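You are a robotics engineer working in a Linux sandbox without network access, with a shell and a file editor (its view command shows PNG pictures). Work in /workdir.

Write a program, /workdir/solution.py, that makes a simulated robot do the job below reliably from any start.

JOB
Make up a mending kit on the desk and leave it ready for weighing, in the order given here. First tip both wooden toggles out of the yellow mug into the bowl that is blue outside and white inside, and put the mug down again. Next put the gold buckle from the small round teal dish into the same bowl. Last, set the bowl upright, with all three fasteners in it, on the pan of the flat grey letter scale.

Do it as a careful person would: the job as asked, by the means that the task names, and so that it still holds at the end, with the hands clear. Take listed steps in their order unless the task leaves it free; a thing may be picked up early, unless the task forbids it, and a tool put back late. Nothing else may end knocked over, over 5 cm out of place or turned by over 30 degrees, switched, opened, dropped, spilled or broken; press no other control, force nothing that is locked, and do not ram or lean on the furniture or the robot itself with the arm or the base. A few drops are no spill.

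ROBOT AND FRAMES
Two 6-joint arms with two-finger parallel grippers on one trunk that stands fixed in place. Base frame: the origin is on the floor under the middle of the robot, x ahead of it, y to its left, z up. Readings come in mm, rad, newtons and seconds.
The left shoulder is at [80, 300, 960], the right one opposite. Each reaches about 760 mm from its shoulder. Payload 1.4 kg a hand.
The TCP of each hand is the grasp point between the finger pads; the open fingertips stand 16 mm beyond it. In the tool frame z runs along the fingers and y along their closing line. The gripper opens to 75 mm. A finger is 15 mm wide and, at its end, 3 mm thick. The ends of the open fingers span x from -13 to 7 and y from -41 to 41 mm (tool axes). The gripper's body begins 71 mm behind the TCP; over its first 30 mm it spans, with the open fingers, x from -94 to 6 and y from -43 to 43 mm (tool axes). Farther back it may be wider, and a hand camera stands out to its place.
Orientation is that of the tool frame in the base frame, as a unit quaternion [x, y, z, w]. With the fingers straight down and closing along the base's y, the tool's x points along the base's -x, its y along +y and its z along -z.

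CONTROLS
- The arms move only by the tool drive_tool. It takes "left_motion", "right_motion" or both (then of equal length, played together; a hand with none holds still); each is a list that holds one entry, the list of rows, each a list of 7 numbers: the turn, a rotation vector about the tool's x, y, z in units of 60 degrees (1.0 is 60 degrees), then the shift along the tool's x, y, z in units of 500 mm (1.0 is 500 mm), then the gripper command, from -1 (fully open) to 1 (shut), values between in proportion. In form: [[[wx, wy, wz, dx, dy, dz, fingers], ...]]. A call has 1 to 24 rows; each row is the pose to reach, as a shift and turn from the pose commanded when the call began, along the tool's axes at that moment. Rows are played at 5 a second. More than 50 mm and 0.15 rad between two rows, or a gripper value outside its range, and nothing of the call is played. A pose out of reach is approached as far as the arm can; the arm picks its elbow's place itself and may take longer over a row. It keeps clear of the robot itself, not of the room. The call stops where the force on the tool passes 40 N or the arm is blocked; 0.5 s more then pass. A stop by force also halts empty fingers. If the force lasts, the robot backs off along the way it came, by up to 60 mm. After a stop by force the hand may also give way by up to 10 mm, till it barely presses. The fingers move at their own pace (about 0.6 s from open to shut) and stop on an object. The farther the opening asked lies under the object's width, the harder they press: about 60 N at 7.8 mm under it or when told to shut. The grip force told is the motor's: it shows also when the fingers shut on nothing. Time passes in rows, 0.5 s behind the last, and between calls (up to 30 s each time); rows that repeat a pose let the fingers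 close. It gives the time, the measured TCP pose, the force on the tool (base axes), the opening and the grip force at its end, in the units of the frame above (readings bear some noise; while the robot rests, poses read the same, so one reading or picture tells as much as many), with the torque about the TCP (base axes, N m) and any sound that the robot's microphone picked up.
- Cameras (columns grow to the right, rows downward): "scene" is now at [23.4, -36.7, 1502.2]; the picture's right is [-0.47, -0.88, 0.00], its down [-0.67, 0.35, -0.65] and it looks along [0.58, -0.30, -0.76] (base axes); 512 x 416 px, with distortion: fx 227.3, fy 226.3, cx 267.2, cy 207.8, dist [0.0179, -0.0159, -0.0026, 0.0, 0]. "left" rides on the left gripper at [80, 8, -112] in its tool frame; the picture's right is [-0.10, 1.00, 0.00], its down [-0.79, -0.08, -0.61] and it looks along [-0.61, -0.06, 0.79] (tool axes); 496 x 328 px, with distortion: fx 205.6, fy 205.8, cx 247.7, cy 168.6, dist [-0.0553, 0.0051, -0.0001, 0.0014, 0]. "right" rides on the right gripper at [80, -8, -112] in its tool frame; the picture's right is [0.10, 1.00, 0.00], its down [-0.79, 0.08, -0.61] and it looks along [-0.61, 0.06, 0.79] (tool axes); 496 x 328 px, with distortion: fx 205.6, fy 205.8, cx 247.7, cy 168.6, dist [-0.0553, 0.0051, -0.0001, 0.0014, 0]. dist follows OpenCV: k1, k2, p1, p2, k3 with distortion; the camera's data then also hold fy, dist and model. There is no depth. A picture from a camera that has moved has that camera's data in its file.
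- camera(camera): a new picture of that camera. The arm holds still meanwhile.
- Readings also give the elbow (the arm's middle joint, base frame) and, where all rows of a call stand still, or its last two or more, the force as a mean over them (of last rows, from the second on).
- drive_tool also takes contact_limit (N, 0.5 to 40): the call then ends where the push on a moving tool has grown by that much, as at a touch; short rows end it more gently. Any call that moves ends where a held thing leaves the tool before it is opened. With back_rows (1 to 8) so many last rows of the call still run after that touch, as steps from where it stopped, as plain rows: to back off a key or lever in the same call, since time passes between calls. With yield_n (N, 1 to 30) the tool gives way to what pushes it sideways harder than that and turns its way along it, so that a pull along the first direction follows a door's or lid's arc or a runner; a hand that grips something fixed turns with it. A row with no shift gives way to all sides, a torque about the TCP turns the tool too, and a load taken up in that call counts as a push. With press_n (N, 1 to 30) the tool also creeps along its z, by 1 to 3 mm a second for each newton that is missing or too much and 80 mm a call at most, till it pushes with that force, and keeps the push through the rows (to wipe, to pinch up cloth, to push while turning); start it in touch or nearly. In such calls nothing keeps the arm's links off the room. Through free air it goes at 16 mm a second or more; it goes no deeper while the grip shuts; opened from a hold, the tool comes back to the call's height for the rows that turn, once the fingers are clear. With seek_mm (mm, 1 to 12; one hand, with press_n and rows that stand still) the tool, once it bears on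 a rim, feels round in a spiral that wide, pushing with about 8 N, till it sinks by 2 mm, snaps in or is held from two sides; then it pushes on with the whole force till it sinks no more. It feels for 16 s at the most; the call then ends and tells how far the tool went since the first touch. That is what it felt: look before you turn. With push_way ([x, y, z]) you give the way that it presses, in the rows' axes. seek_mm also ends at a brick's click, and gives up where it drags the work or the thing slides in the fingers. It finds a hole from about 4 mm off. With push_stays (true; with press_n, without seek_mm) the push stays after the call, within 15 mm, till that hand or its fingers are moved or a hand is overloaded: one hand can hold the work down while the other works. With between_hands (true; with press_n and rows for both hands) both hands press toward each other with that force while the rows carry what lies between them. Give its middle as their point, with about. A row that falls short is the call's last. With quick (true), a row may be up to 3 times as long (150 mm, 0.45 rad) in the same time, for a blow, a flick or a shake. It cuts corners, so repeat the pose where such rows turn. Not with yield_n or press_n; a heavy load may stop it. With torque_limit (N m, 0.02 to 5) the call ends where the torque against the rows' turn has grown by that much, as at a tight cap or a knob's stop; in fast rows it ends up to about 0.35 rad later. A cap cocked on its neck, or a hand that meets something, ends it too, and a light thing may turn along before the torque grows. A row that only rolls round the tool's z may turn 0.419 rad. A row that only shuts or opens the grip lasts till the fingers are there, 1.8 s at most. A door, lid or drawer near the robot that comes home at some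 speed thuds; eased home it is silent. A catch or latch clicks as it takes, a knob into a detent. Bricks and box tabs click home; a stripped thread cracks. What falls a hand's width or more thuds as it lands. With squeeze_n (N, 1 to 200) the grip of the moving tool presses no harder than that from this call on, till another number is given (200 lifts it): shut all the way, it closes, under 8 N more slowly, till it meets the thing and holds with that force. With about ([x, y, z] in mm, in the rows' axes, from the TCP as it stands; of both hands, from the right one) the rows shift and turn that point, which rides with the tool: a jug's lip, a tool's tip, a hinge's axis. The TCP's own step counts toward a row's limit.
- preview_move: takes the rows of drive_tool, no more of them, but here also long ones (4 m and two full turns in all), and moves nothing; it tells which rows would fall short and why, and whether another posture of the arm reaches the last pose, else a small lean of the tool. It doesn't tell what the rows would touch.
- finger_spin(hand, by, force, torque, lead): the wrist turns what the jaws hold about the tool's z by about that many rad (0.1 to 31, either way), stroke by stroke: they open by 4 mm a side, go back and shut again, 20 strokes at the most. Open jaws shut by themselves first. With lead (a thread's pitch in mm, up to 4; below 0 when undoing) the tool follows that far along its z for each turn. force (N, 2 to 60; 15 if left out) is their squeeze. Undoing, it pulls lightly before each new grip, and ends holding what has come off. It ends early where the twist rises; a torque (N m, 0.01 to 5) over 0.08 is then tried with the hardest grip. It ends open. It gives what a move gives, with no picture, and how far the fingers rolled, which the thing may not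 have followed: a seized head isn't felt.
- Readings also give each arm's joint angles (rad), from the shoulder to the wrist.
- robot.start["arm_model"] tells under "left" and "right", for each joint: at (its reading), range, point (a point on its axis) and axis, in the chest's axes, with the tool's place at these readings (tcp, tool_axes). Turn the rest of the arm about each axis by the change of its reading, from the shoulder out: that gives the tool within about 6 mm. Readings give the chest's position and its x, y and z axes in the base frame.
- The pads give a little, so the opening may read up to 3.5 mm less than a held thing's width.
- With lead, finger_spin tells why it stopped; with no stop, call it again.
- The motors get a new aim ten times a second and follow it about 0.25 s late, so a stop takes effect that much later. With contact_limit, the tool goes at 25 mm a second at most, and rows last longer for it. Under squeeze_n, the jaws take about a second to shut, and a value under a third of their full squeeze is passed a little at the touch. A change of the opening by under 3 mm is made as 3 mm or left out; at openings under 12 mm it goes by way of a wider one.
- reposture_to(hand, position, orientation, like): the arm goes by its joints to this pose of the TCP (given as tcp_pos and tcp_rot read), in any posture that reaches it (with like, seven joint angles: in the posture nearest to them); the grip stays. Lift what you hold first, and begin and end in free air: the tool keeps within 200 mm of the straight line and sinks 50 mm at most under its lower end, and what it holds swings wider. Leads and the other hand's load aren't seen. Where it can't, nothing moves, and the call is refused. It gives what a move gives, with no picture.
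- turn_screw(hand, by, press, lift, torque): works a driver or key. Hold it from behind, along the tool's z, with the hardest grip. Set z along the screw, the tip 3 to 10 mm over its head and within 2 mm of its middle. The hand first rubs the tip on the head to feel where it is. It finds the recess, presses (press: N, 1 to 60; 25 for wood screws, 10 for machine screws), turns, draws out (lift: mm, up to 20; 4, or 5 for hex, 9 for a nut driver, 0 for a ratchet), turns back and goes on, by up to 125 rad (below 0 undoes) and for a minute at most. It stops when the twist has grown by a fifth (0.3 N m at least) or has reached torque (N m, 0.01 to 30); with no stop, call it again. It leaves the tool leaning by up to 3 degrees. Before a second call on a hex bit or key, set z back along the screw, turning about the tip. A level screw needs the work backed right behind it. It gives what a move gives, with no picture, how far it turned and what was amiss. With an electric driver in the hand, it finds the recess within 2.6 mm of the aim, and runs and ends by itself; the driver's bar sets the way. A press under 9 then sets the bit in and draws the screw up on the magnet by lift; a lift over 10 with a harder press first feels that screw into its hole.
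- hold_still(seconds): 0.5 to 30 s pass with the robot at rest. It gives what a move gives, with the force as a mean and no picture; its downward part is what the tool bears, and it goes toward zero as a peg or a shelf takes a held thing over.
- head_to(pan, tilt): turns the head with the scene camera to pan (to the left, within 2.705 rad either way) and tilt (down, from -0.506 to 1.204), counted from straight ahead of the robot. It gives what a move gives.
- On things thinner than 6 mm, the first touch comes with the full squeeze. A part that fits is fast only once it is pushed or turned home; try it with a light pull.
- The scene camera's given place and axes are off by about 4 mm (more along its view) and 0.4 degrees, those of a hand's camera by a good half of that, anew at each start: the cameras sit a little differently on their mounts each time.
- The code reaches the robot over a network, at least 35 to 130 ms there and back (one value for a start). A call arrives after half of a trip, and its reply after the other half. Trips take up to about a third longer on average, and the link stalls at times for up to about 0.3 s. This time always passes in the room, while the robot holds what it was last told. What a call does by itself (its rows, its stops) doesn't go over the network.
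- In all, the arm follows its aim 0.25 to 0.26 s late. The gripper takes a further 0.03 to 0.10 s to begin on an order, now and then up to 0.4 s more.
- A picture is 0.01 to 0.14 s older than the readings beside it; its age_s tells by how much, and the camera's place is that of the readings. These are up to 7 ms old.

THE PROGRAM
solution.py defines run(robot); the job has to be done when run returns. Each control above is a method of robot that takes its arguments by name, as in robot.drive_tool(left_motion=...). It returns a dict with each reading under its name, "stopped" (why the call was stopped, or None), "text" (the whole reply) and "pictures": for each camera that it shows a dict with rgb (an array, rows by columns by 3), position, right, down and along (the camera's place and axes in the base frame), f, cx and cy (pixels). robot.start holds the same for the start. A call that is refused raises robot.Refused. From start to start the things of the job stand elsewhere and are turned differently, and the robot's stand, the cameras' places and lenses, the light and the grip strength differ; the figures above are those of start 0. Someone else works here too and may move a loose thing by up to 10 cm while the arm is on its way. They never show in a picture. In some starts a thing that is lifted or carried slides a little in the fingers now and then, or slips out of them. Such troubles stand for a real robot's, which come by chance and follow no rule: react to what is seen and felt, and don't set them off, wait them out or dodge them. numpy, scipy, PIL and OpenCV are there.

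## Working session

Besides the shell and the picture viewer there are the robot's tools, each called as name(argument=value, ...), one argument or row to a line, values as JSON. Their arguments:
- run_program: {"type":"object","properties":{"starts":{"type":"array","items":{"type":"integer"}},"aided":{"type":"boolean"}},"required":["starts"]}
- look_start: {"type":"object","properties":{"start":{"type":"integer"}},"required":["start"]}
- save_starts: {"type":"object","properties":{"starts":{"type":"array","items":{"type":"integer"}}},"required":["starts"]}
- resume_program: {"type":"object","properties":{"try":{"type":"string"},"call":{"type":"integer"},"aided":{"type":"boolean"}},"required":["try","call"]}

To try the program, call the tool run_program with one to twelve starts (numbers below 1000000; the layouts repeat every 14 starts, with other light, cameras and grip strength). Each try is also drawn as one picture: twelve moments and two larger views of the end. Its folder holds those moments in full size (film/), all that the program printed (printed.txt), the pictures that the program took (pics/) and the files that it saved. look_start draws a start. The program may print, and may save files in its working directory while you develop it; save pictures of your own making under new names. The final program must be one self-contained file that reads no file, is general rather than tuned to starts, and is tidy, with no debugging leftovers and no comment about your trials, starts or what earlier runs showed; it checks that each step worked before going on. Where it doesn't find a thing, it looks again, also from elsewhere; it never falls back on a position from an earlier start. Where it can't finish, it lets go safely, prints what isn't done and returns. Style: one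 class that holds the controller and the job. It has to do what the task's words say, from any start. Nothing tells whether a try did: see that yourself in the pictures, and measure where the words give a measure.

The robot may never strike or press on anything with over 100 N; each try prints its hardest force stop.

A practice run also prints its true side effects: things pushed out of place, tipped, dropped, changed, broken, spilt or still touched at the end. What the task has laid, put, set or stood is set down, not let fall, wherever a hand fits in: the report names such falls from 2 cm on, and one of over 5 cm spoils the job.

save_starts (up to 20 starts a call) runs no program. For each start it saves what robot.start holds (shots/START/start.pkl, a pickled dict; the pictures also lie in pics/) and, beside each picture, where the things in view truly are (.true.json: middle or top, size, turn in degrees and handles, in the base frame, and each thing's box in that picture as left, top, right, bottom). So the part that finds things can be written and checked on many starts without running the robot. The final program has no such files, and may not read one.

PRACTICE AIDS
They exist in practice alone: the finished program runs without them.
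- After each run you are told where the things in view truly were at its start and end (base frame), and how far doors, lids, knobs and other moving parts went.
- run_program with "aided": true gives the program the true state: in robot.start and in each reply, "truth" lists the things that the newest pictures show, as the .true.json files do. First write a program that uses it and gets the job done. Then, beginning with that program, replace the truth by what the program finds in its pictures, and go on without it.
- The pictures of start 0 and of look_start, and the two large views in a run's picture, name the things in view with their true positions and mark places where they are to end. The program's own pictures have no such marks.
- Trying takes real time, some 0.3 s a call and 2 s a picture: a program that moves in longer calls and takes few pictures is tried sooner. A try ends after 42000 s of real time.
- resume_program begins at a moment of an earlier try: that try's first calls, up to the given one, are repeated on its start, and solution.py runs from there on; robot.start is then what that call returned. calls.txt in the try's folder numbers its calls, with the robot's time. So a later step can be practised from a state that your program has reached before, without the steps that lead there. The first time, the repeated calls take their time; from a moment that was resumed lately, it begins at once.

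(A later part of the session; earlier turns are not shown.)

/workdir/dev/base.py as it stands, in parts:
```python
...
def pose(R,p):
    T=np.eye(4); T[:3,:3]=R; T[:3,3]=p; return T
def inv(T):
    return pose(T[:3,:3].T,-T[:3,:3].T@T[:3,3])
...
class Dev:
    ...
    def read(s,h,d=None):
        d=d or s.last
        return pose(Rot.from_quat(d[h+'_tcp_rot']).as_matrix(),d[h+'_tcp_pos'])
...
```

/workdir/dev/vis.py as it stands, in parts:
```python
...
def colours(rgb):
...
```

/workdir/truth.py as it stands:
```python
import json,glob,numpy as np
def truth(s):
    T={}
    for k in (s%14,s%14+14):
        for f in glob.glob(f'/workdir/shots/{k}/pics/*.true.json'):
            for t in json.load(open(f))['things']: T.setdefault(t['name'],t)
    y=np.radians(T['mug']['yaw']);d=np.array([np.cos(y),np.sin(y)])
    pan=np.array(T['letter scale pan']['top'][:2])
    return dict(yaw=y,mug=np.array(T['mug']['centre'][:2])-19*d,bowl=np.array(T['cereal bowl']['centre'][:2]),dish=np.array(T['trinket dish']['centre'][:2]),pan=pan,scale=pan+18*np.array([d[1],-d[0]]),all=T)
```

```bash
cd /workdir
mkdir -p src; cat > src/a_head.py <<'E'
"""Make up a mending kit: toggles and buckle into the bowl, the bowl onto the scale.

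Lengths are in mm and angles in rad. Poses are 4 x 4 matrices in the base frame. The frame of
a thing has its origin under the thing's middle and z upward; the mug's x points to its handle.
"""
import cv2
import numpy as np
from scipy.spatial.transform import Rotation

rad = np.radians
HANDS = ('left', 'right')

# The arms. Joints are counted as on the right arm, the wrist's swing from its middle.
ARM_BASE = {'left': np.array([60., 300., 960.]), 'right': np.array([60., -300., 960.])}
JOINT_AXES = (2, 1, 1, 1, 0, 2)
LINKS = np.array([[20., 0, 0], [0, 0, 264], [-60, 0, 245], [0, 0, 74], [0, 0, 0],
                  [43.9, 0, 166.2]])
JOINT_LOW = np.array([-2.5, -1.535, 0.42, -1.535, -1.535, -2.059])
JOINT_HIGH = np.array([2.5, 2.059, 3.054, 1.535, 1.535, 2.059])
STIFFNESS = np.array([80e3, 80e3, 80e3, 10e3, 10e3, 10e3])      # N mm per rad
FRICTION_PLAY = rad([0.18, 0.5, 0.4, 0.45, 0.25, 0.3])
OFFSET_SPREAD = rad([1.3, 1.1, 1.3, 2.5, 2.2, 3.5])             # of true against read angles
FULL_OPENING = 75.
FINGER_TIP = 16.
HAND_CAMERA = np.array([80., 0., -112.])
HAND_BALLS = np.array([(x, y, -86, 16) for x in (-9, -44, -79) for y in (-38, 0, 38)]
                      + [(-44, 0, -125, 36), (-44, 0, -166, 42), (80, 0, -112, 26),
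                         (40, 0, -108, 14)], float)              # x, y, z, radius in tool axes

# The things.
DESK = 760.
RIMS = {'mug': (37.8, 95.), 'bowl': (74., 68.), 'dish': (54., 22.)}     # radius, height
MUG_RADIUS, MUG_HEIGHT = 39., 95.
HANDLE = np.array([(40., 70), (52, 80), (63, 74), (71, 55), (66, 35), (54, 20), (40, 14)])
BOWL_WALL = np.array([(30., 0), (48, 16), (61, 31), (70, 50), (75, 68)])
BOWL_FLOOR, DISH_FLOOR = 7., 4.
BUCKLE_SIZE = (32., 24.)
TOGGLE_SIZE = (34., 11.)
SCALE_SIZE, SCALE_HEIGHT, PAN_SHIFT = (220., 170.), 18., 18.
WEIGHTS = {'mug': (3.2, 45.), 'bowl': (3., 30.), 'buckle': (0., 2.)}    # N, height of its centre

# Where the estimate keeps the error of each camera and the place of each round thing.
SLOTS = {'scene': np.arange(0, 6), 'left': np.arange(6, 12), 'right': np.arange(12, 18),
         'mug': np.arange(18, 20), 'bowl': np.arange(20, 22), 'dish': np.arange(22, 24)}


def turn(axis, angle):
    """Poses that turn about the x, y or z axis (0, 1, 2), one for each angle."""
    angle = np.asarray(angle, float)
    result = np.tile(np.eye(4), angle.shape + (1, 1))
    i, j = (axis + 1) % 3, (axis + 2) % 3
    result[..., i, i] = result[..., j, j] = np.cos(angle)
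    result[..., j, i] = np.sin(angle)
    result[..., i, j] = -np.sin(angle)
    return result


def shift(x, y, z):
    """Poses that shift by x, y and z."""
    offset = np.stack(np.broadcast_arrays(x, y, z), -1)
    result = np.tile(np.eye(4), offset.shape[:-1] + (1, 1))
    result[..., :3, 3] = offset
    return result


def pose_from(rotation, position):
    result = shift(*position)
    result[:3, :3] = rotation.as_matrix()
    return result


def rotation_vector(pose):
    return Rotation.from_matrix(pose[:3, :3]).as_rotvec()


def fingers_down(bearing, lean):
    """The tool pointing down, leaning forward along a bearing, its camera behind it."""
    return turn(2, bearing) @ turn(1, np.pi - np.asarray(lean))


def carried(pose, points):
    """Points given in a pose's frame, in the base frame."""
    return points @ np.swapaxes(pose[..., :3, :3], -1, -2) + pose[..., None, :3, 3]


def ring(radius, height, count=24):
    angle = np.linspace(0, 2 * np.pi, count, endpoint=False)
    return np.stack([radius * np.cos(angle), radius * np.sin(angle), np.full(count, height)], 1)


def combinations(*choices):
    return [grid.ravel() for grid in np.meshgrid(*choices, indexing='ij')]


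def bearing_of(vector):
    return np.arctan2(vector[1], vector[0])


def wrapped(angle):
    return (angle + np.pi) % (2 * np.pi) - np.pi


def ramp(value, zero, one):
    return np.clip((value - zero) / (one - zero), 0, 1)


def arm_frames(hand, joints):
    """The frames of the six joints and of the tool."""
    frames, frame = [], shift(*ARM_BASE[hand])
    for i, axis in enumerate(JOINT_AXES):
        frames.append(frame @ turn(axis, joints[..., i]))
        frame = frames[-1] @ shift(*LINKS[i])
    return frames + [frame]


def tool_at(hand, joints):
    return arm_frames(hand, joints)[-1]


def joints_for(hand, tool):
    """Joint angles for tool poses; beyond its reach the elbow comes out under its limit."""
    x_axis, y_axis, z_axis = (tool[..., :3, i] for i in range(3))
    wrist = tool[..., :3, 3] - tool[..., :3, :3] @ LINKS[5] - ARM_BASE[hand]
    base = np.arctan2(wrist[..., 1], wrist[..., 0])
    cos, sin = np.cos(base), np.sin(base)
    swing = np.arcsin(np.clip(z_axis[..., 0] * sin - z_axis[..., 1] * cos, -1, 1))
    pitch = np.arctan2(z_axis[..., 0] * cos + z_axis[..., 1] * sin, z_axis[..., 2])
    out = np.hypot(wrist[..., 0], wrist[..., 1]) - LINKS[0, 0] - LINKS[3, 2] * np.sin(pitch)
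    up = wrist[..., 2] - LINKS[3, 2] * np.cos(pitch)
    upper, fore = np.linalg.norm(LINKS[1:3], axis=1)
    bend = np.arccos(np.clip((out ** 2 + up ** 2 - upper ** 2 - fore ** 2) / (2 * upper * fore),
                             -1, 1))
    shoulder = np.arctan2(out, up) - np.arctan2(fore * np.sin(bend), upper + fore * np.cos(bend))
    elbow = bend - np.arctan2(LINKS[2, 0], LINKS[2, 2])
    swing_axis = np.stack([np.cos(pitch) * cos, np.cos(pitch) * sin, -np.sin(pitch)], -1)
    roll = np.arctan2(-(swing_axis * y_axis).sum(-1), (swing_axis * x_axis).sum(-1))
    return np.stack([base, shoulder, elbow, wrapped(pitch - shoulder - elbow), swing, roll], -1)


def outline(name):
    """Points on the outside of a thing, in its own frame."""
    if name == 'mug':
        rings = [ring(MUG_RADIUS, z, 16) for z in np.linspace(0, MUG_HEIGHT, 4)]
        return np.vstack(rings + [np.insert(HANDLE[1:-1] + (5, 0), 1, 0, axis=1)])
    if name == 'bowl':
        return np.vstack([ring(radius, z, 20) for radius, z in BOWL_WALL])
    return ring(np.hypot(*BUCKLE_SIZE) / 2, 2, 8)


def project(view, camera, points):
    """Pixels of points in a picture taken from a camera pose; far off where there are none."""
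    local = (np.asarray(points, float) - camera[:3, 3]) @ camera[:3, :3]
    depth = np.maximum(local[..., 2], 1.)
    x, y = local[..., 0] / depth, local[..., 1] / depth
    k1, k2, p1, p2, k3 = view.get('dist', np.zeros(5))
    r2 = np.minimum(x * x + y * y, 3.)
    gain = 1 + r2 * (k1 + r2 * (k2 + r2 * k3))
    x, y = (x * gain + 2 * p1 * x * y + p2 * (r2 + 2 * x * x) * (r2 < 3),
            y * gain + 2 * p2 * x * y + p1 * (r2 + 2 * y * y) * (r2 < 3))
    pixels = np.stack([view['cx'] + view['f'] * x, view['cy'] + view.get('fy', view['f']) * y], -1)
    return np.clip(pixels, -5000, 5000)


def sample(image, pixels):
    """An image's values at a two-dimensional array of pixels; zero outside of it."""
    return cv2.remap(image, pixels.astype(np.float32), None, cv2.INTER_LINEAR)


def paint(image, pixels, value):
    """Fill the convex hull of some pixels."""
    hull = cv2.convexHull(np.round(pixels * 16).astype(np.int32))
    cv2.fillConvexPoly(image, hull, value, shift=4)


def colour_layers(rgb):
    """How much each pixel belongs to each colour, with the cast judged from the wood in view."""
    smooth = cv2.GaussianBlur(rgb.astype(np.float32), (0, 0), 0.7)
    red, blue = (np.log((smooth[..., i] + 6) / (smooth[..., 1] + 6)) for i in (0, 2))
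    wood = (red > 0.25) & (red < 0.75) & (blue < -0.3) & (blue > -0.9)
    if wood.mean() > 0.05:
        red -= np.clip(np.median(red[wood]) - 0.43, -0.1, 0.1)
        blue -= np.clip(np.median(blue[wood]) + 0.54, -0.12, 0.12)
    return {
        'smooth': smooth,
        'light': np.log(smooth[..., 1] + 6),
        'plain': (ramp(red, 0.28, 0.17) * ramp(red, -0.22, -0.12)
                  * ramp(blue, -0.45, -0.3) * ramp(blue, 0.2, 0.08)),
        'yellow': (ramp(-blue - 1.3 * red, 0.15, 0.4) * ramp(red, -0.05, 0.05)
                   * ramp(blue, -0.45, -0.6)),
        'teal': ramp(red, -0.08, -0.22) * ramp(blue, -0.45, -0.3) * ramp(blue, 0.3, 0.15),
        'blue': ramp(blue, 0.12, 0.3),
        'wood': ramp(red, 0.17, 0.28) * ramp(-blue - 1.3 * red, 0.5, 0.25),
        'gold': np.clip(np.minimum(red, 0) - blue, -0.5, 1.5),
    }


def stencil(half, step, angle=0.):
    """Coordinates of a square grid, along and across a direction."""
    count = int(np.ceil(half / step))
    x, y = np.mgrid[-count:count + 1, -count:count + 1] * float(step)
    return x * np.cos(angle) + y * np.sin(angle), y * np.cos(angle) - x * np.sin(angle)


def share(layer, free, shape, doubt=0.12):
    """At each place, the mean of a layer under a shape; lower where little of that is seen."""
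    kernel = (shape / shape.sum()).astype(np.float32)
    total, seen = (cv2.filter2D(image, -1, kernel, borderType=cv2.BORDER_CONSTANT)
                   for image in (layer * free, free))
    return total / (seen + doubt) * (1 + doubt)


def peak(score):
    return np.unravel_index(np.argmax(score), score.shape)


class MendingKit:
    """The controller and the job. A step that goes wrong raises RuntimeError and is redone."""

    def __init__(self, robot):
        self.robot = robot
        self.reading = robot.start
        spread = np.concatenate([[4, 4, 6], [0.007] * 3, OFFSET_SPREAD, OFFSET_SPREAD, [1e3] * 6])
        self.estimate = np.zeros(len(spread))
        self.covariance = np.diag(spread ** 2)
        self.things = {}                # poses of the things as last seen or set down
        self.held = dict.fromkeys(HANDS)        # name of a held thing and its pose in the tool
        self.sent = {hand: self.read_tool(hand) for hand in HANDS}
        self.aim = {hand: self.read_joints(hand) for hand in HANDS}
        self.home = dict(self.aim)
        self.opening = {hand: min(self.width(hand), FULL_OPENING) for hand in HANDS}
        self.play = {hand: np.zeros(6) for hand in HANDS}
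        self.trim = {hand: np.zeros(6) for hand in HANDS}
        self.at_work = set()            # hands that have left their first place
E
cat > src/b_motion.py <<'E'

    # ------------------------------------------------------------------ readings and motion

    def read_tool(self, hand):
        return pose_from(Rotation.from_quat(self.reading[hand + '_tcp_rot']),
                         self.reading[hand + '_tcp_pos'])

    def read_joints(self, hand):
        return joints_for(hand, self.read_tool(hand))

    def width(self, hand):
        return self.reading[hand + '_gripper_width']

    def offsets(self, hand):
        return self.estimate[SLOTS[hand]]

    def joints(self, hand):
        """The true joint angles, as far as the pictures have told them."""
        return self.read_joints(hand) + self.offsets(hand)

    def tool(self, hand):
        return tool_at(hand, self.joints(hand))

    def sag(self, hand, joints, load):
        """How far the joints give way under a held thing."""
        if load is None:
            return np.zeros_like(joints)
        weight, height = WEIGHTS[load[0]]
        *frames, tool = arm_frames(hand, joints)
        centre = (tool @ load[1] @ shift(0, 0, height))[..., :3, 3]
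        torques = [(np.cross(centre - frame[..., :3, 3], (0, 0, -weight))
                    * frame[..., :3, axis]).sum(-1) for frame, axis in zip(frames, JOINT_AXES)]
        return np.stack(torques, -1) / STIFFNESS

    def send(self, hand, commands, **options):
        """Play commanded joint angles as rows, one each and more where they lie far apart."""
        poses = [self.sent[hand]]
        for goal in tool_at(hand, np.clip(commands, JOINT_LOW - (0, 0, 0.08, 0, 0, 0), JOINT_HIGH)):
            start = poses[-1]
            step = np.linalg.solve(start, goal)
            spin, way = rotation_vector(step), step[:3, 3]
            count = int(max(np.linalg.norm(way) / 48, np.linalg.norm(spin) / 0.145)) + 1
            poses += [start @ pose_from(Rotation.from_rotvec(spin * part), way * part)
                      for part in np.arange(1, count + 1) / count]
        fingers = 1 - 2 * self.opening[hand] / FULL_OPENING
        for batch in np.array_split(np.array(poses[1:]), (len(poses) + 18) // 20):
            rows = [[*map(float, rotation_vector(step) / rad(60)), *map(float, step[:3, 3] / 500),
                     float(fingers)] for step in np.linalg.solve(self.sent[hand], batch)]
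            self.reading = self.robot.drive_tool(**{hand + '_motion': [rows]}, **options)
            self.sent[hand] = batch[-1]
            trouble = self.reading['stopped'] or next(
                (line for line in self.reading['text'].splitlines() if 'out of reach' in line), None)
            if trouble:
                self.take_up_stop(hand)
                raise RuntimeError(f'the {hand} arm stopped: {trouble}')

    def take_up_stop(self, hand):
        """Go on from where the arm has come to rest."""
        self.aim[hand] = self.read_joints(hand)
        self.play[hand], self.trim[hand] = np.zeros(6), np.zeros(6)
        self.sent[hand] = tool_at(hand, self.aim[hand]
                                  - self.sag(hand, self.aim[hand], self.held[hand]))

    def follow(self, hand, path, pause=1, bearing=1., **options):
        """Go through true joint angles, ahead of the friction and of the share of the load
        that the hand is bearing."""
        path = np.vstack([path] + [path[-1]] * pause)
        sags = self.sag(hand, path, self.held[hand]) * bearing
        commands = []
        for joints, sag in zip(path - self.offsets(hand), sags):
            change = joints - self.aim[hand]
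            self.play[hand] = np.clip(self.play[hand] + change / 2, -FRICTION_PLAY, FRICTION_PLAY)
            self.trim[hand] = self.trim[hand] * np.exp(-np.abs(change) / 0.3)
            self.aim[hand] = joints
            commands.append(joints - sag + self.play[hand] + self.trim[hand])
        self.send(hand, np.array(commands), **options)

    def aimed_tool(self, hand):
        return tool_at(hand, self.aim[hand] + self.offsets(hand))

    def slide(self, hand, goal, step=15., **options):
        """Move the tool along a straight line, by so many mm a row."""
        start = self.aimed_tool(hand)
        change = np.linalg.solve(start, goal)
        spin, way = rotation_vector(change), change[:3, 3]
        count = int(max(np.linalg.norm(way), 300 * np.linalg.norm(spin)) / step) + 1
        poses = np.array([start @ pose_from(Rotation.from_rotvec(spin * part), way * part)
                          for part in np.arange(1, count + 1) / count])
        self.follow(hand, joints_for(hand, poses), **options)

    def settle(self, hand, tolerance=2.):
        """Work off what is left between the aim and the readings."""
        for _ in range(4):
            goal, now = self.aimed_tool(hand), self.tool(hand)
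            error = np.linalg.solve(now, goal)
            if max(np.linalg.norm(error[:3, 3]),
                   100 * np.linalg.norm(rotation_vector(error))) < tolerance:
                return
            left_over = self.aim[hand] - self.read_joints(hand)
            self.trim[hand] = np.clip(self.trim[hand] + 0.9 * left_over,
                                      -4 * FRICTION_PLAY - 0.01, 4 * FRICTION_PLAY + 0.01)
            self.follow(hand, [self.aim[hand] + self.offsets(hand)])

    def fingers(self, hand, opening, pause=3, **options):
        """Open or shut the gripper where it is."""
        self.opening[hand] = opening
        self.send(hand, np.tile(joints_for(hand, self.sent[hand]), (pause, 1)), **options)
E
cat > src/c_see.py <<'E'

    # ------------------------------------------------------------------ seeing

    def camera_pose(self, view, estimate=None):
        error = (self.estimate if estimate is None else estimate)[SLOTS[view['name']]]
        if view['name'] == 'scene':
            return view['given'] @ pose_from(Rotation.from_rotvec(error[3:]), error[:3])
        return tool_at(view['name'], view['joints'] + error) @ view['mount']

    def pixels(self, view, points):
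        return project(view, self.camera_pose(view), points)

    def take_view(self, name):
        """A new picture, with its colours and with the pixels that the robot leaves free."""
        view = dict(self.robot.camera(camera=name)['pictures'][name], name=name)
        view.update(colour_layers(view['rgb']))
        axes = np.stack([view['right'], view['down'], view['along']], 1)
        view['given'] = pose_from(Rotation.from_matrix(axes), view['position'])
        if name != 'scene':
            view['joints'] = self.read_joints(name)
            view['mount'] = np.linalg.solve(self.read_tool(name), view['given'])
        view['free'] = np.ones(view['light'].shape, np.float32)
        for hand in HANDS:
            for part in self.robot_parts(hand, own=hand == name):
                if carried(np.linalg.inv(view['given']), part)[:, 2].min() > 5:
                    paint(view['free'], self.pixels(view, part), 0)
        view['open'] = view['free'].copy()
        for hand in HANDS:
            if self.held[hand]:
                self.cover(view, view['free'], self.held[hand][0], self.held_pose(hand))
        return view

    def robot_parts(self, hand, own):
        """Convex clouds of points round an arm's parts; only the gripper for its own camera."""
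        *frames, tool = arm_frames(hand, self.joints(hand))
        inner, spare = self.width(hand) / 2, 2 if own else 8
        finger = np.array([(x, inner + y, z) for x, z, thick in
                           ((7 + spare, 16 + spare, 4), (-13 - spare, 16 + spare, 4),
                            (6 + spare, -52, 20), (6 + spare, -75, 20), (-94 - spare, -68, 20))
                           for y in (-spare, thick + spare)])
        body = np.stack(combinations((8, -96), (-48, 48), (-62, -101)), 1)
        parts = [carried(tool, part) for part in (finger, finger * (1, -1, 1), body)]
        if own:
            return parts
        ball = np.vstack([ring(1, 0, 12), ring(0.7, 0.7, 8), ring(0.7, -0.7, 8), [(0, 0, 1)]])
        shoulder, elbow, wrist, swing = (frame[:3, 3] for frame in frames[1:5])
        palm, lens = carried(tool, np.array([(-44, 0, -100), HAND_CAMERA]))
        fore = carried(frames[2], np.array([(-60., 0, 0)]))[0]
        rods = ((shoulder, elbow, 55), (elbow, fore, 62), (fore, wrist, 45), (wrist, swing, 48),
                (swing, palm, 46), (palm, lens, 24))
        return parts + [np.vstack([a + radius * ball, b + radius * ball]) for a, b, radius in rods]

    def held_pose(self, hand):
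        return self.tool(hand) @ self.held[hand][1]

    def cover(self, view, mask, name, pose):
        """Strike from a mask what a thing hides."""
        points = outline(name)
        points = carried(pose, points + 0.1 * (points - points.mean(0)))
        paint(mask, self.pixels(view, points), 0)

    def from_above(self, view, layers, middle, height, half, step):
        """Layers of a picture, resampled on a level square; and the places of its cells."""
        x, y = stencil(half, step)
        places = np.stack([middle[0] + x, middle[1] + y, np.full(x.shape, height)], -1)
        pixels = self.pixels(view, places)
        return [sample(layer, pixels) for layer in layers], places

    def search_area(self, name, everywhere):
        """Middle and half the side of the square in which a thing is looked for."""
        if everywhere or name not in self.things:
            return (450., 0.), 720.
        return self.things[name][:2, 3], 250.

    def spot_rim(self, view, name, foot, everywhere):
        """The likeliest place of a round thing standing at some height, by its colours."""
        radius, height = RIMS[name]
        inner = view['teal' if name == 'dish' else 'plain']
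        outer = view['wood'] if name == 'dish' else 1 - view['plain']
        middle, half = self.search_area(name, everywhere)
        step = 4. if half > 300 else 3.
        (inner, outer, yellow, free), places = self.from_above(
            view, (inner, outer, view['yellow'], view['free']), middle, foot + height, half, step)
        distance = np.hypot(*stencil(1.6 * radius, step)) / radius
        score = (share(inner, free, (distance > 0.45) & (distance < 0.88))
                 * share(outer, free, (distance > 1.1) & (distance < 1.3)))
        if name == 'mug':
            score *= ramp(share(yellow, free, (distance > 1) & (distance < 1.6)), 0.01, 0.07)
        score[np.linalg.norm(places[..., :2] - middle, axis=-1) > half - 80] = 0
        place = places[peak(score)]
        ray = place - self.camera_pose(view)[:3, 3]
        steep = -ray[2] > np.linalg.norm(ray) * np.sin(rad(20))
        return place[:2] if score.max() > 0.4 and steep else None

    def rim_edges(self, view, name, pixels, reach):
        """The edge beside each expected pixel of a rim: its pixel, its normal, whether there is
        one, and whether one could have been seen."""
        along = np.roll(pixels, -1, 0) - np.roll(pixels, 1, 0)
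        normals = along[:, ::-1] * (1, -1) / (np.linalg.norm(along, axis=1)[:, None] + 1e-9)
        normals *= np.sign(((pixels - pixels.mean(0)) * normals).sum())
        steps = np.arange(-reach - 2.5, reach + 2.6, 0.5)
        lines = pixels[:, None] + steps[:, None] * normals[:, None]
        colour, free = sample(view['smooth'], lines), sample(view['free'], lines) > 0.99
        inside = sample(view['teal' if name == 'dish' else 'plain'], lines)
        slope = np.linalg.norm(colour[:, 6:-4] - colour[:, 4:-6], axis=2)
        free = free[:, :-10] & free[:, 10:]
        fitting = slope * free * inside[:, 1:-9] * (1 - np.minimum(inside[:, 8:-2], inside[:, 10:]))
        row, best = np.arange(len(pixels)), np.clip(fitting.argmax(1), 1, slope.shape[1] - 2)
        before, top, after = (slope[row, best + i] for i in (-1, 0, 1))
        between = np.clip((before - after) / np.minimum(2 * (before - 2 * top + after), -1e-6),
                          -1, 1)
        edges = pixels + (steps[5:-5][best] + between / 2)[:, None] * normals
        found = (fitting[row, best] > 8) & (fitting.argmax(1) == best)
        return edges, normals, found, free[:, free.shape[1] // 2]

    def fit_rims(self, view, names, expected, start, covariance, active):
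        """Adjust a Gaussian estimate till the rims that it expects lie on the picture's edges.

        expected maps the estimate to one array of pixels for each rim; the estimate ends with
        one spare number for each rim, by which its edge may appear too wide. Gives the new
        estimate, its covariance and, for each rim, whether it has been confirmed.
        """
        values, known = start.copy(), np.linalg.inv(covariance)
        nudges = np.eye(len(start))[active] * 1e-4
        for reach in (14, 8, 4, 3):
            edges, normals, found, visible = map(np.array, zip(*(
                self.rim_edges(view, name, pixels, reach)
                for name, pixels in zip(names, expected(values)))))

            def misses(guess):
                return (((expected(guess) - edges) * normals).sum(-1)
                        + guess[-len(names):, None])

            for _ in range(3):
                miss = misses(values)[found]
                slopes = np.stack([misses(values + nudge)[found] - miss for nudge in nudges]) / 1e-4
                weighted = slopes / (1 + (miss * 5 / reach) ** 2)
                information, pull = known.copy(), known @ (values - start)
                information[np.ix_(active, active)] += weighted @ slopes.T
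                pull[active] += weighted @ miss
                values = values - np.linalg.solve(information, pull)
        hits = (found & (np.abs(misses(values)) < 1.2)).sum(1)
        confirmed = (hits >= 22) & (hits >= 0.55 * visible.sum(1))
        return values, np.linalg.inv(information), confirmed

    def look(self, camera, everywhere=False):
        """Take a picture and bring the things' places and the camera's error up to date.
        The view's 'seen' names the round things that it shows."""
        view = self.take_view(camera)
        in_hand = [load[0] for load in self.held.values() if load]
        feet = {name: self.things[name][2, 3] if name in self.things else DESK
                for name in RIMS if name not in in_hand}
        spots = {name: self.spot_rim(view, name, foot, everywhere) for name, foot in feet.items()}
        names = [name for name, spot in spots.items() if spot is not None]
        view['seen'] = []
        while names and not view['seen']:
            names = self.measure(view, names, spots, feet)
        for name in RIMS:
            if name in view['seen'] or (name in self.things and name not in in_hand):
                yaw = bearing_of(self.things[name][:, 0]) if name in self.things else 0.
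                self.things[name] = shift(*self.estimate[SLOTS[name]], feet[name]) @ turn(2, yaw)
        if 'mug' in view['seen']:
            self.find_handle(view)
        return view

    def measure(self, view, names, spots, feet):
        """Fit some rims. If all are confirmed, take them into the estimate, each as the thing
        known before or as one that has been moved. Gives the names of those confirmed."""
        size, count, own = len(self.estimate), len(names), SLOTS[view['name']]
        start = np.concatenate([self.estimate, *(spots[name] for name in names), np.zeros(count)])
        covariance = np.diag(np.r_[np.zeros(size), [40. ** 2] * 2 * count, [0.4 ** 2] * count])
        covariance[:size, :size] = self.covariance
        if view['name'] != 'scene':
            covariance[own, own] += (OFFSET_SPREAD / 8) ** 2
        rims = np.array([ring(RIMS[name][0], feet[name] + RIMS[name][1], 72) for name in names])

        def expected(guess):
            places = np.insert(guess[size:-count].reshape(count, 1, 2), 2, 0, axis=2)
            return project(view, self.camera_pose(view, guess), rims + places)

        values, covariance, confirmed = self.fit_rims(
            view, names, expected, start, covariance, np.r_[own, size:len(start)])
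        if not confirmed.all():
            return [name for name, good in zip(names, confirmed) if good]
        unit = np.eye(len(values))
        fresh = {name: size + 2 * i + np.arange(2) for i, name in enumerate(names)}
        gaps = {name: unit[fresh[name]] - unit[SLOTS[name]] for name in names}
        while gaps:
            spreads = {name: gap @ covariance @ gap.T + 2. * np.eye(2) for name, gap in gaps.items()}
            surprise = {name: gap @ values @ np.linalg.solve(spreads[name], gap @ values)
                        for name, gap in gaps.items()}
            name = min(surprise, key=surprise.get)
            gap = gaps.pop(name)
            if surprise[name] < 14:
                gain = covariance @ gap.T @ np.linalg.inv(spreads[name])
                values = values - gain @ gap @ values
                covariance = covariance - gain @ gap @ covariance
        keep = np.arange(size)
        for name in names:
            keep[SLOTS[name]] = fresh[name]
        self.estimate, self.covariance = values[keep], covariance[np.ix_(keep, keep)]
        self.covariance = (self.covariance + self.covariance.T) / 2
        view['seen'] = names
        return names

    def note_place(self, name, pose, doubt):
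        """Record where a round thing should be now, give or take so many mm."""
        slot = SLOTS[name]
        self.things[name] = shift(*pose[:3, 3]) @ turn(2, bearing_of(pose[:, 0]))
        self.estimate[slot] = pose[:2, 3]
        self.covariance[slot, :] = self.covariance[:, slot] = 0
        self.covariance[slot, slot] = doubt ** 2

    def mug_match(self, view, pose):
        """Overlap, from 0 to 1, of the picture's yellow with that of a mug at a pose."""
        camera = np.linalg.solve(pose, self.camera_pose(view))
        shape = np.zeros_like(view['yellow'])
        top = ring(MUG_RADIUS, MUG_HEIGHT)
        paint(shape, project(view, camera, np.vstack([ring(MUG_RADIUS - 1, 1), top])), 1)
        bar = np.array([(x, y, z) for x, z in ((4, 0), (-4, 0), (0, 4), (0, -4)) for y in (-7, 7)])
        middles = np.insert(HANDLE, 1, 0, axis=1)
        for a, b in zip(middles, middles[1:]):
            paint(shape, project(view, camera, np.vstack([a + bar, b + bar])), 1)
        if camera[2, 3] > MUG_HEIGHT:
            paint(shape, project(view, camera, ring(*RIMS['mug'])), 0)
        near = np.zeros_like(shape)
        paint(near, project(view, camera, np.vstack([ring(90, -5), ring(90, 105)])), 1)
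        near *= view['open']
        return ((np.minimum(shape, view['yellow']) * near).sum()
                / ((np.maximum(shape, view['yellow']) * near).sum() + 1))

    def find_handle(self, view):
        """Turn the mug's pose to where its handle shows, if that is clearly elsewhere."""
        mug = self.things['mug']
        for yaws in (rad(np.arange(0, 360, 8)), rad(np.arange(-6, 6.1, 1.5))):
            scores = np.array([self.mug_match(view, mug @ turn(2, yaw)) for yaw in yaws])
            if scores.max() > self.mug_match(view, mug) + 0.003:
                mug = mug @ turn(2, yaws[scores.argmax()])
        self.things['mug'] = mug

    def find_scale(self, view, everywhere=False):
        """Look for the grey slab on the wood. Its pose's x points away from its display."""
        free = view['free'].copy()
        in_hand = [load[0] for load in self.held.values() if load]
        for name in ('mug', 'bowl'):
            if name in self.things and name not in in_hand:
                self.cover(view, free, name, self.things[name])
        middle, half = self.search_area('scale', everywhere)
        best, yaws = (0., None, 0.), rad(np.arange(0, 180, 10))
        for step in (8., 3.):
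            (grey, wood, seen), places = self.from_above(
                view, (view['plain'], view['wood'], free), middle, DESK + SCALE_HEIGHT / 2,
                half + 20, step)
            scores = []
            for yaw in yaws:
                along, across = stencil(170, step, yaw)
                out = np.maximum(np.abs(along) - SCALE_SIZE[0] / 2,
                                 np.abs(across) - SCALE_SIZE[1] / 2)
                score = (share(grey, seen, (out < 0) & (out > -22))
                         * share(wood, seen, (out > 4) & (out < 26)))
                scores.append((score.max(), places[peak(score)], yaw))
            best = max(scores, key=lambda entry: entry[0])
            middle, half, yaws = best[1], 160, best[2] + rad(np.arange(-8, 9, 2))
        if best[0] < 0.62:
            return False
        scale = shift(*middle[:2], DESK + SCALE_HEIGHT) @ turn(2, best[2])
        evidence = [self.panel_contrast(view, free, scale @ turn(2, yaw)) for yaw in (0, np.pi)]
        if 'scale' in self.things:
            evidence[int(self.things['scale'][:3, 0] @ scale[:3, 0] < 0)] += 0.08
        self.things['scale'] = scale @ turn(2, np.pi * np.argmax(evidence))
        view['scale'] = best[0]
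        return True

    def panel_contrast(self, view, free, scale):
        """How uneven the scale's top is where this pose would put its display and button."""
        x, y = np.mgrid[-97:-76:2, -64:34:2]
        pixels = self.pixels(view, carried(scale, np.stack([x, y, 0 * x], -1).astype(float)))
        light, seen = sample(view['light'], pixels), sample(free, pixels) > 0.99
        if seen.mean() < 0.5:
            return 0.06
        return float(np.std(light[seen]))

    def find_buckle(self, view, middle, height, half):
        """The pose of the gold frame lying at some height, x along its length, or None."""
        free = view['free'].copy()
        for name in ('mug', 'bowl'):
            self.cover(view, free, name, self.things[name])
        step, best = 0.8, (0., None, 0.)
        (gold, seen), places = self.from_above(
            view, (view['gold'], free), middle, height + 3, half + 25, step)
        seen = (seen > 0.99).astype(np.float32)
        for yaw in rad(np.arange(0, 180, 4)):
            along, across = stencil(25, step, yaw)
            out = np.maximum(np.abs(along) - BUCKLE_SIZE[0] / 2, np.abs(across) - BUCKLE_SIZE[1] / 2)
            bars = (out < 0) & ((out > -2.8) | (np.abs(along) < 1.3))
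            bars = cv2.GaussianBlur(bars.astype(np.float32), (0, 0), 1.2)
            area = (out < 5).astype(np.float32)
            mean, square = share(gold, seen, area, 1e-3), share(gold * gold, seen, area, 1e-3)
            score = ((share(gold, seen, bars, 1e-3) - mean) * bars[area > 0].mean()
                     / bars[area > 0].std() / np.sqrt(np.maximum(square - mean ** 2, 0) + 0.04 ** 2))
            score *= share(np.ones_like(seen), seen, area, 1.) > 0.8
            if score.max() > best[0]:
                best = score.max(), places[peak(score)], yaw
        view['buckle'] = best[0]
        return shift(*best[1][:2], height) @ turn(2, best[2]) if best[0] > 0.5 else None

    def bowl_contents(self, view):
        """Places of the toggles in the bowl, and whether the buckle shows in it."""
        bowl, step = self.things['bowl'], 1.
        inside = np.zeros_like(view['free'])
        paint(inside, self.pixels(view, carried(bowl, ring(RIMS['bowl'][0] - 5, RIMS['bowl'][1]))), 1)
        inside *= view['free']
        (brown, gold), places = self.from_above(
            view, (view['wood'] * inside, view['yellow'] * inside), bowl[:2, 3],
            bowl[2, 3] + BOWL_FLOOR + 8, 80, step)
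        toggles, shapes = [], []
        for yaw in rad(np.arange(0, 180, 15)):
            along, across = stencil(22, step, yaw)
            shapes.append(np.hypot(2 * along / TOGGLE_SIZE[0], 2 * across / TOGGLE_SIZE[1]))
        view['toggles'] = []
        for _ in range(3):
            scores = np.array([share(brown, np.ones_like(brown), shape < 0.9) for shape in shapes])
            best, *cell = peak(scores)
            view['toggles'].append(round(float(scores.max()), 2))
            if scores.max() < 0.5:
                break
            toggles.append(places[tuple(cell)])
            spot = np.zeros_like(brown)
            spot[tuple(cell)] = 1
            brown = brown * (cv2.dilate(spot, (shapes[best] < 1.3).astype(np.uint8)) == 0)
        view['gold_area'] = gold.sum() * step ** 2
        return toggles, gold.sum() * step ** 2 > 40
E
cat > t_scene.py <<'E'
import sys,pickle,time,numpy as np,cv2,types
exec(''.join(open(f'src/{f}.py').read() for f in('a_head','b_motion','c_see')))
from truth import truth
np.set_printoptions(precision=0,suppress=True,linewidth=200)
ims=[]
for s in range(20):
    d=pickle.load(open(f'shots/{s}/start.pkl','rb'));t=truth(s)
    R=types.SimpleNamespace(start=d,camera=lambda camera:d)
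    k=MendingKit(R);t0=time.time();v=k.look('scene');ok=k.find_scale(v)
    o=f'{s:2d} '
    for n in RIMS: o+=f"{n} {k.things[n][:2,3]-t[n] if n in k.things else None}  "
    if 'mug' in k.things:o+=f"yaw {np.degrees(wrapped(bearing_of(k.things['mug'][:,0])-t['yaw'])):.0f} "
    if ok:o+=f"pan {(k.things['scale']@[18,0,0,1])[:2]-t['pan']} yaw {np.degrees(wrapped(bearing_of(k.things['scale'][:,0])-t['yaw']-np.pi/2)):.0f} sc {v['scale']:.2f} "+str([round(k.panel_contrast(v,v['free'],k.things['scale']@turn(2,y)),2) for y in(0,np.pi)])
    print(o,f'{time.time()-t0:.1f}s')
    ims.append((v['rgb'][:,:,::-1]*(.5+.5*v['free'][...,None])).astype(np.uint8))
cv2.imwrite('v/a.png',np.hstack([ims[i] for i in(4,8,13)]))
E
python3 t_scene.py
```

```text
 0 mug [-2.  3.]  bowl [-4.  1.]  dish [-5.  4.]  yaw 4 pan [ 2. -0.] yaw 0 sc 0.96 [0.16, 0.06] 0.4s
 1 mug [ 2. -3.]  bowl [-3. -3.]  dish [-6. -0.]  yaw 2 pan [ 4. -3.] yaw -0 sc 0.94 [0.14, 0.05] 0.4s
 2 mug [ 5. 10.]  bowl [2. 6.]  dish [2. 6.]  yaw 2 pan [7. 8.] yaw 0 sc 0.94 [0.14, 0.05] 0.4s
 3 mug [7. 9.]  bowl [5. 6.]  dish [3. 9.]  yaw 9 pan [11.  6.] yaw 1 sc 0.91 [0.15, 0.06] 0.4s
 4 mug None  bowl [ 1. -4.]  dish [ 0. -4.]  pan [ 4. -2.] yaw 1 sc 0.86 [0.18, 0.07] 0.3s
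 5 mug [1. 3.]  bowl [0. 2.]  dish [-3.  3.]  yaw 20 pan [6. 0.] yaw 0 sc 0.96 [0.13, 0.06] 0.4s
 6 mug [1. 0.]  bowl [0. 1.]  dish [1. 1.]  yaw 5 pan [ 6. -1.] yaw -1 sc 0.91 [0.14, 0.1] 0.4s
 7 mug [ 7. 10.]  bowl [6. 7.]  dish [2. 9.]  yaw 4 pan [12. 10.] yaw 1 sc 0.95 [0.13, 0.05] 0.4s
 8 mug [-3.  1.]  bowl [-5.  0.]  dish [-6.  1.]  yaw 4 pan [0. 1.] yaw 1 sc 0.96 [0.18, 0.05] 0.4s
 9 mug [-3.  9.]  bowl [-2.  5.]  dish [-2.  4.]  yaw 8 pan [1. 5.] yaw 0 sc 0.92 [0.14, 0.05] 0.4s
10 mug [ 6. -4.]  bowl [ 5. -5.]  dish [ 5. -2.]  yaw 6 pan [12. -6.] yaw 1 sc 0.95 [0.17, 0.07] 0.4s
11 mug [1. 1.]  bowl [-2. -2.]  dish [-4. -2.]  yaw -30 pan [ 0. -0.] yaw 1 sc 0.96 [0.16, 0.06] 0.4s
12 mug [7. 9.]  bowl [4. 8.]  dish [ 2. 10.]  yaw 4 pan [11.  9.] yaw 0 sc 0.94 [0.15, 0.05] 0.4s
13 mug [-3.  7.]  bowl [-6.  3.]  dish [-6.  2.]  yaw 7 pan [-1.  5.] yaw -1 sc 0.91 [0.14, 0.13] 0.4s
14 mug [-1.  6.]  bowl [-1.  3.]  dish [-2.  4.]  yaw 6 pan [2. 3.] yaw 0 sc 0.95 [0.19, 0.06] 0.4s
15 mug [10. -6.]  bowl [ 5. -7.]  dish [ 2. -5.]  yaw 6 pan [12. -5.] yaw -0 sc 0.97 [0.18, 0.06] 0.4s
16 mug [10. -2.]  bowl [ 6. -2.]  dish [ 6. -0.]  yaw 4 pan [15. -3.] yaw 0 sc 0.97 [0.19, 0.06] 0.4s
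17 mug [1. 1.]  bowl [-2. -2.]  dish [-5. -2.]  yaw 2 pan [ 3. -2.] yaw 1 sc 0.93 [0.16, 0.06] 0.4s
18 mug [3. 6.]  bowl [3. 4.]  dish [0. 6.]  yaw 4 pan [10.  9.] yaw 1 sc 0.90 [0.14, 0.06] 0.4s
19 mug [0. 1.]  bowl [0. 0.]  dish [-3.  2.]  yaw 23 pan [3. 0.] yaw 0 sc 0.96 [0.17, 0.05] 0.4s
```

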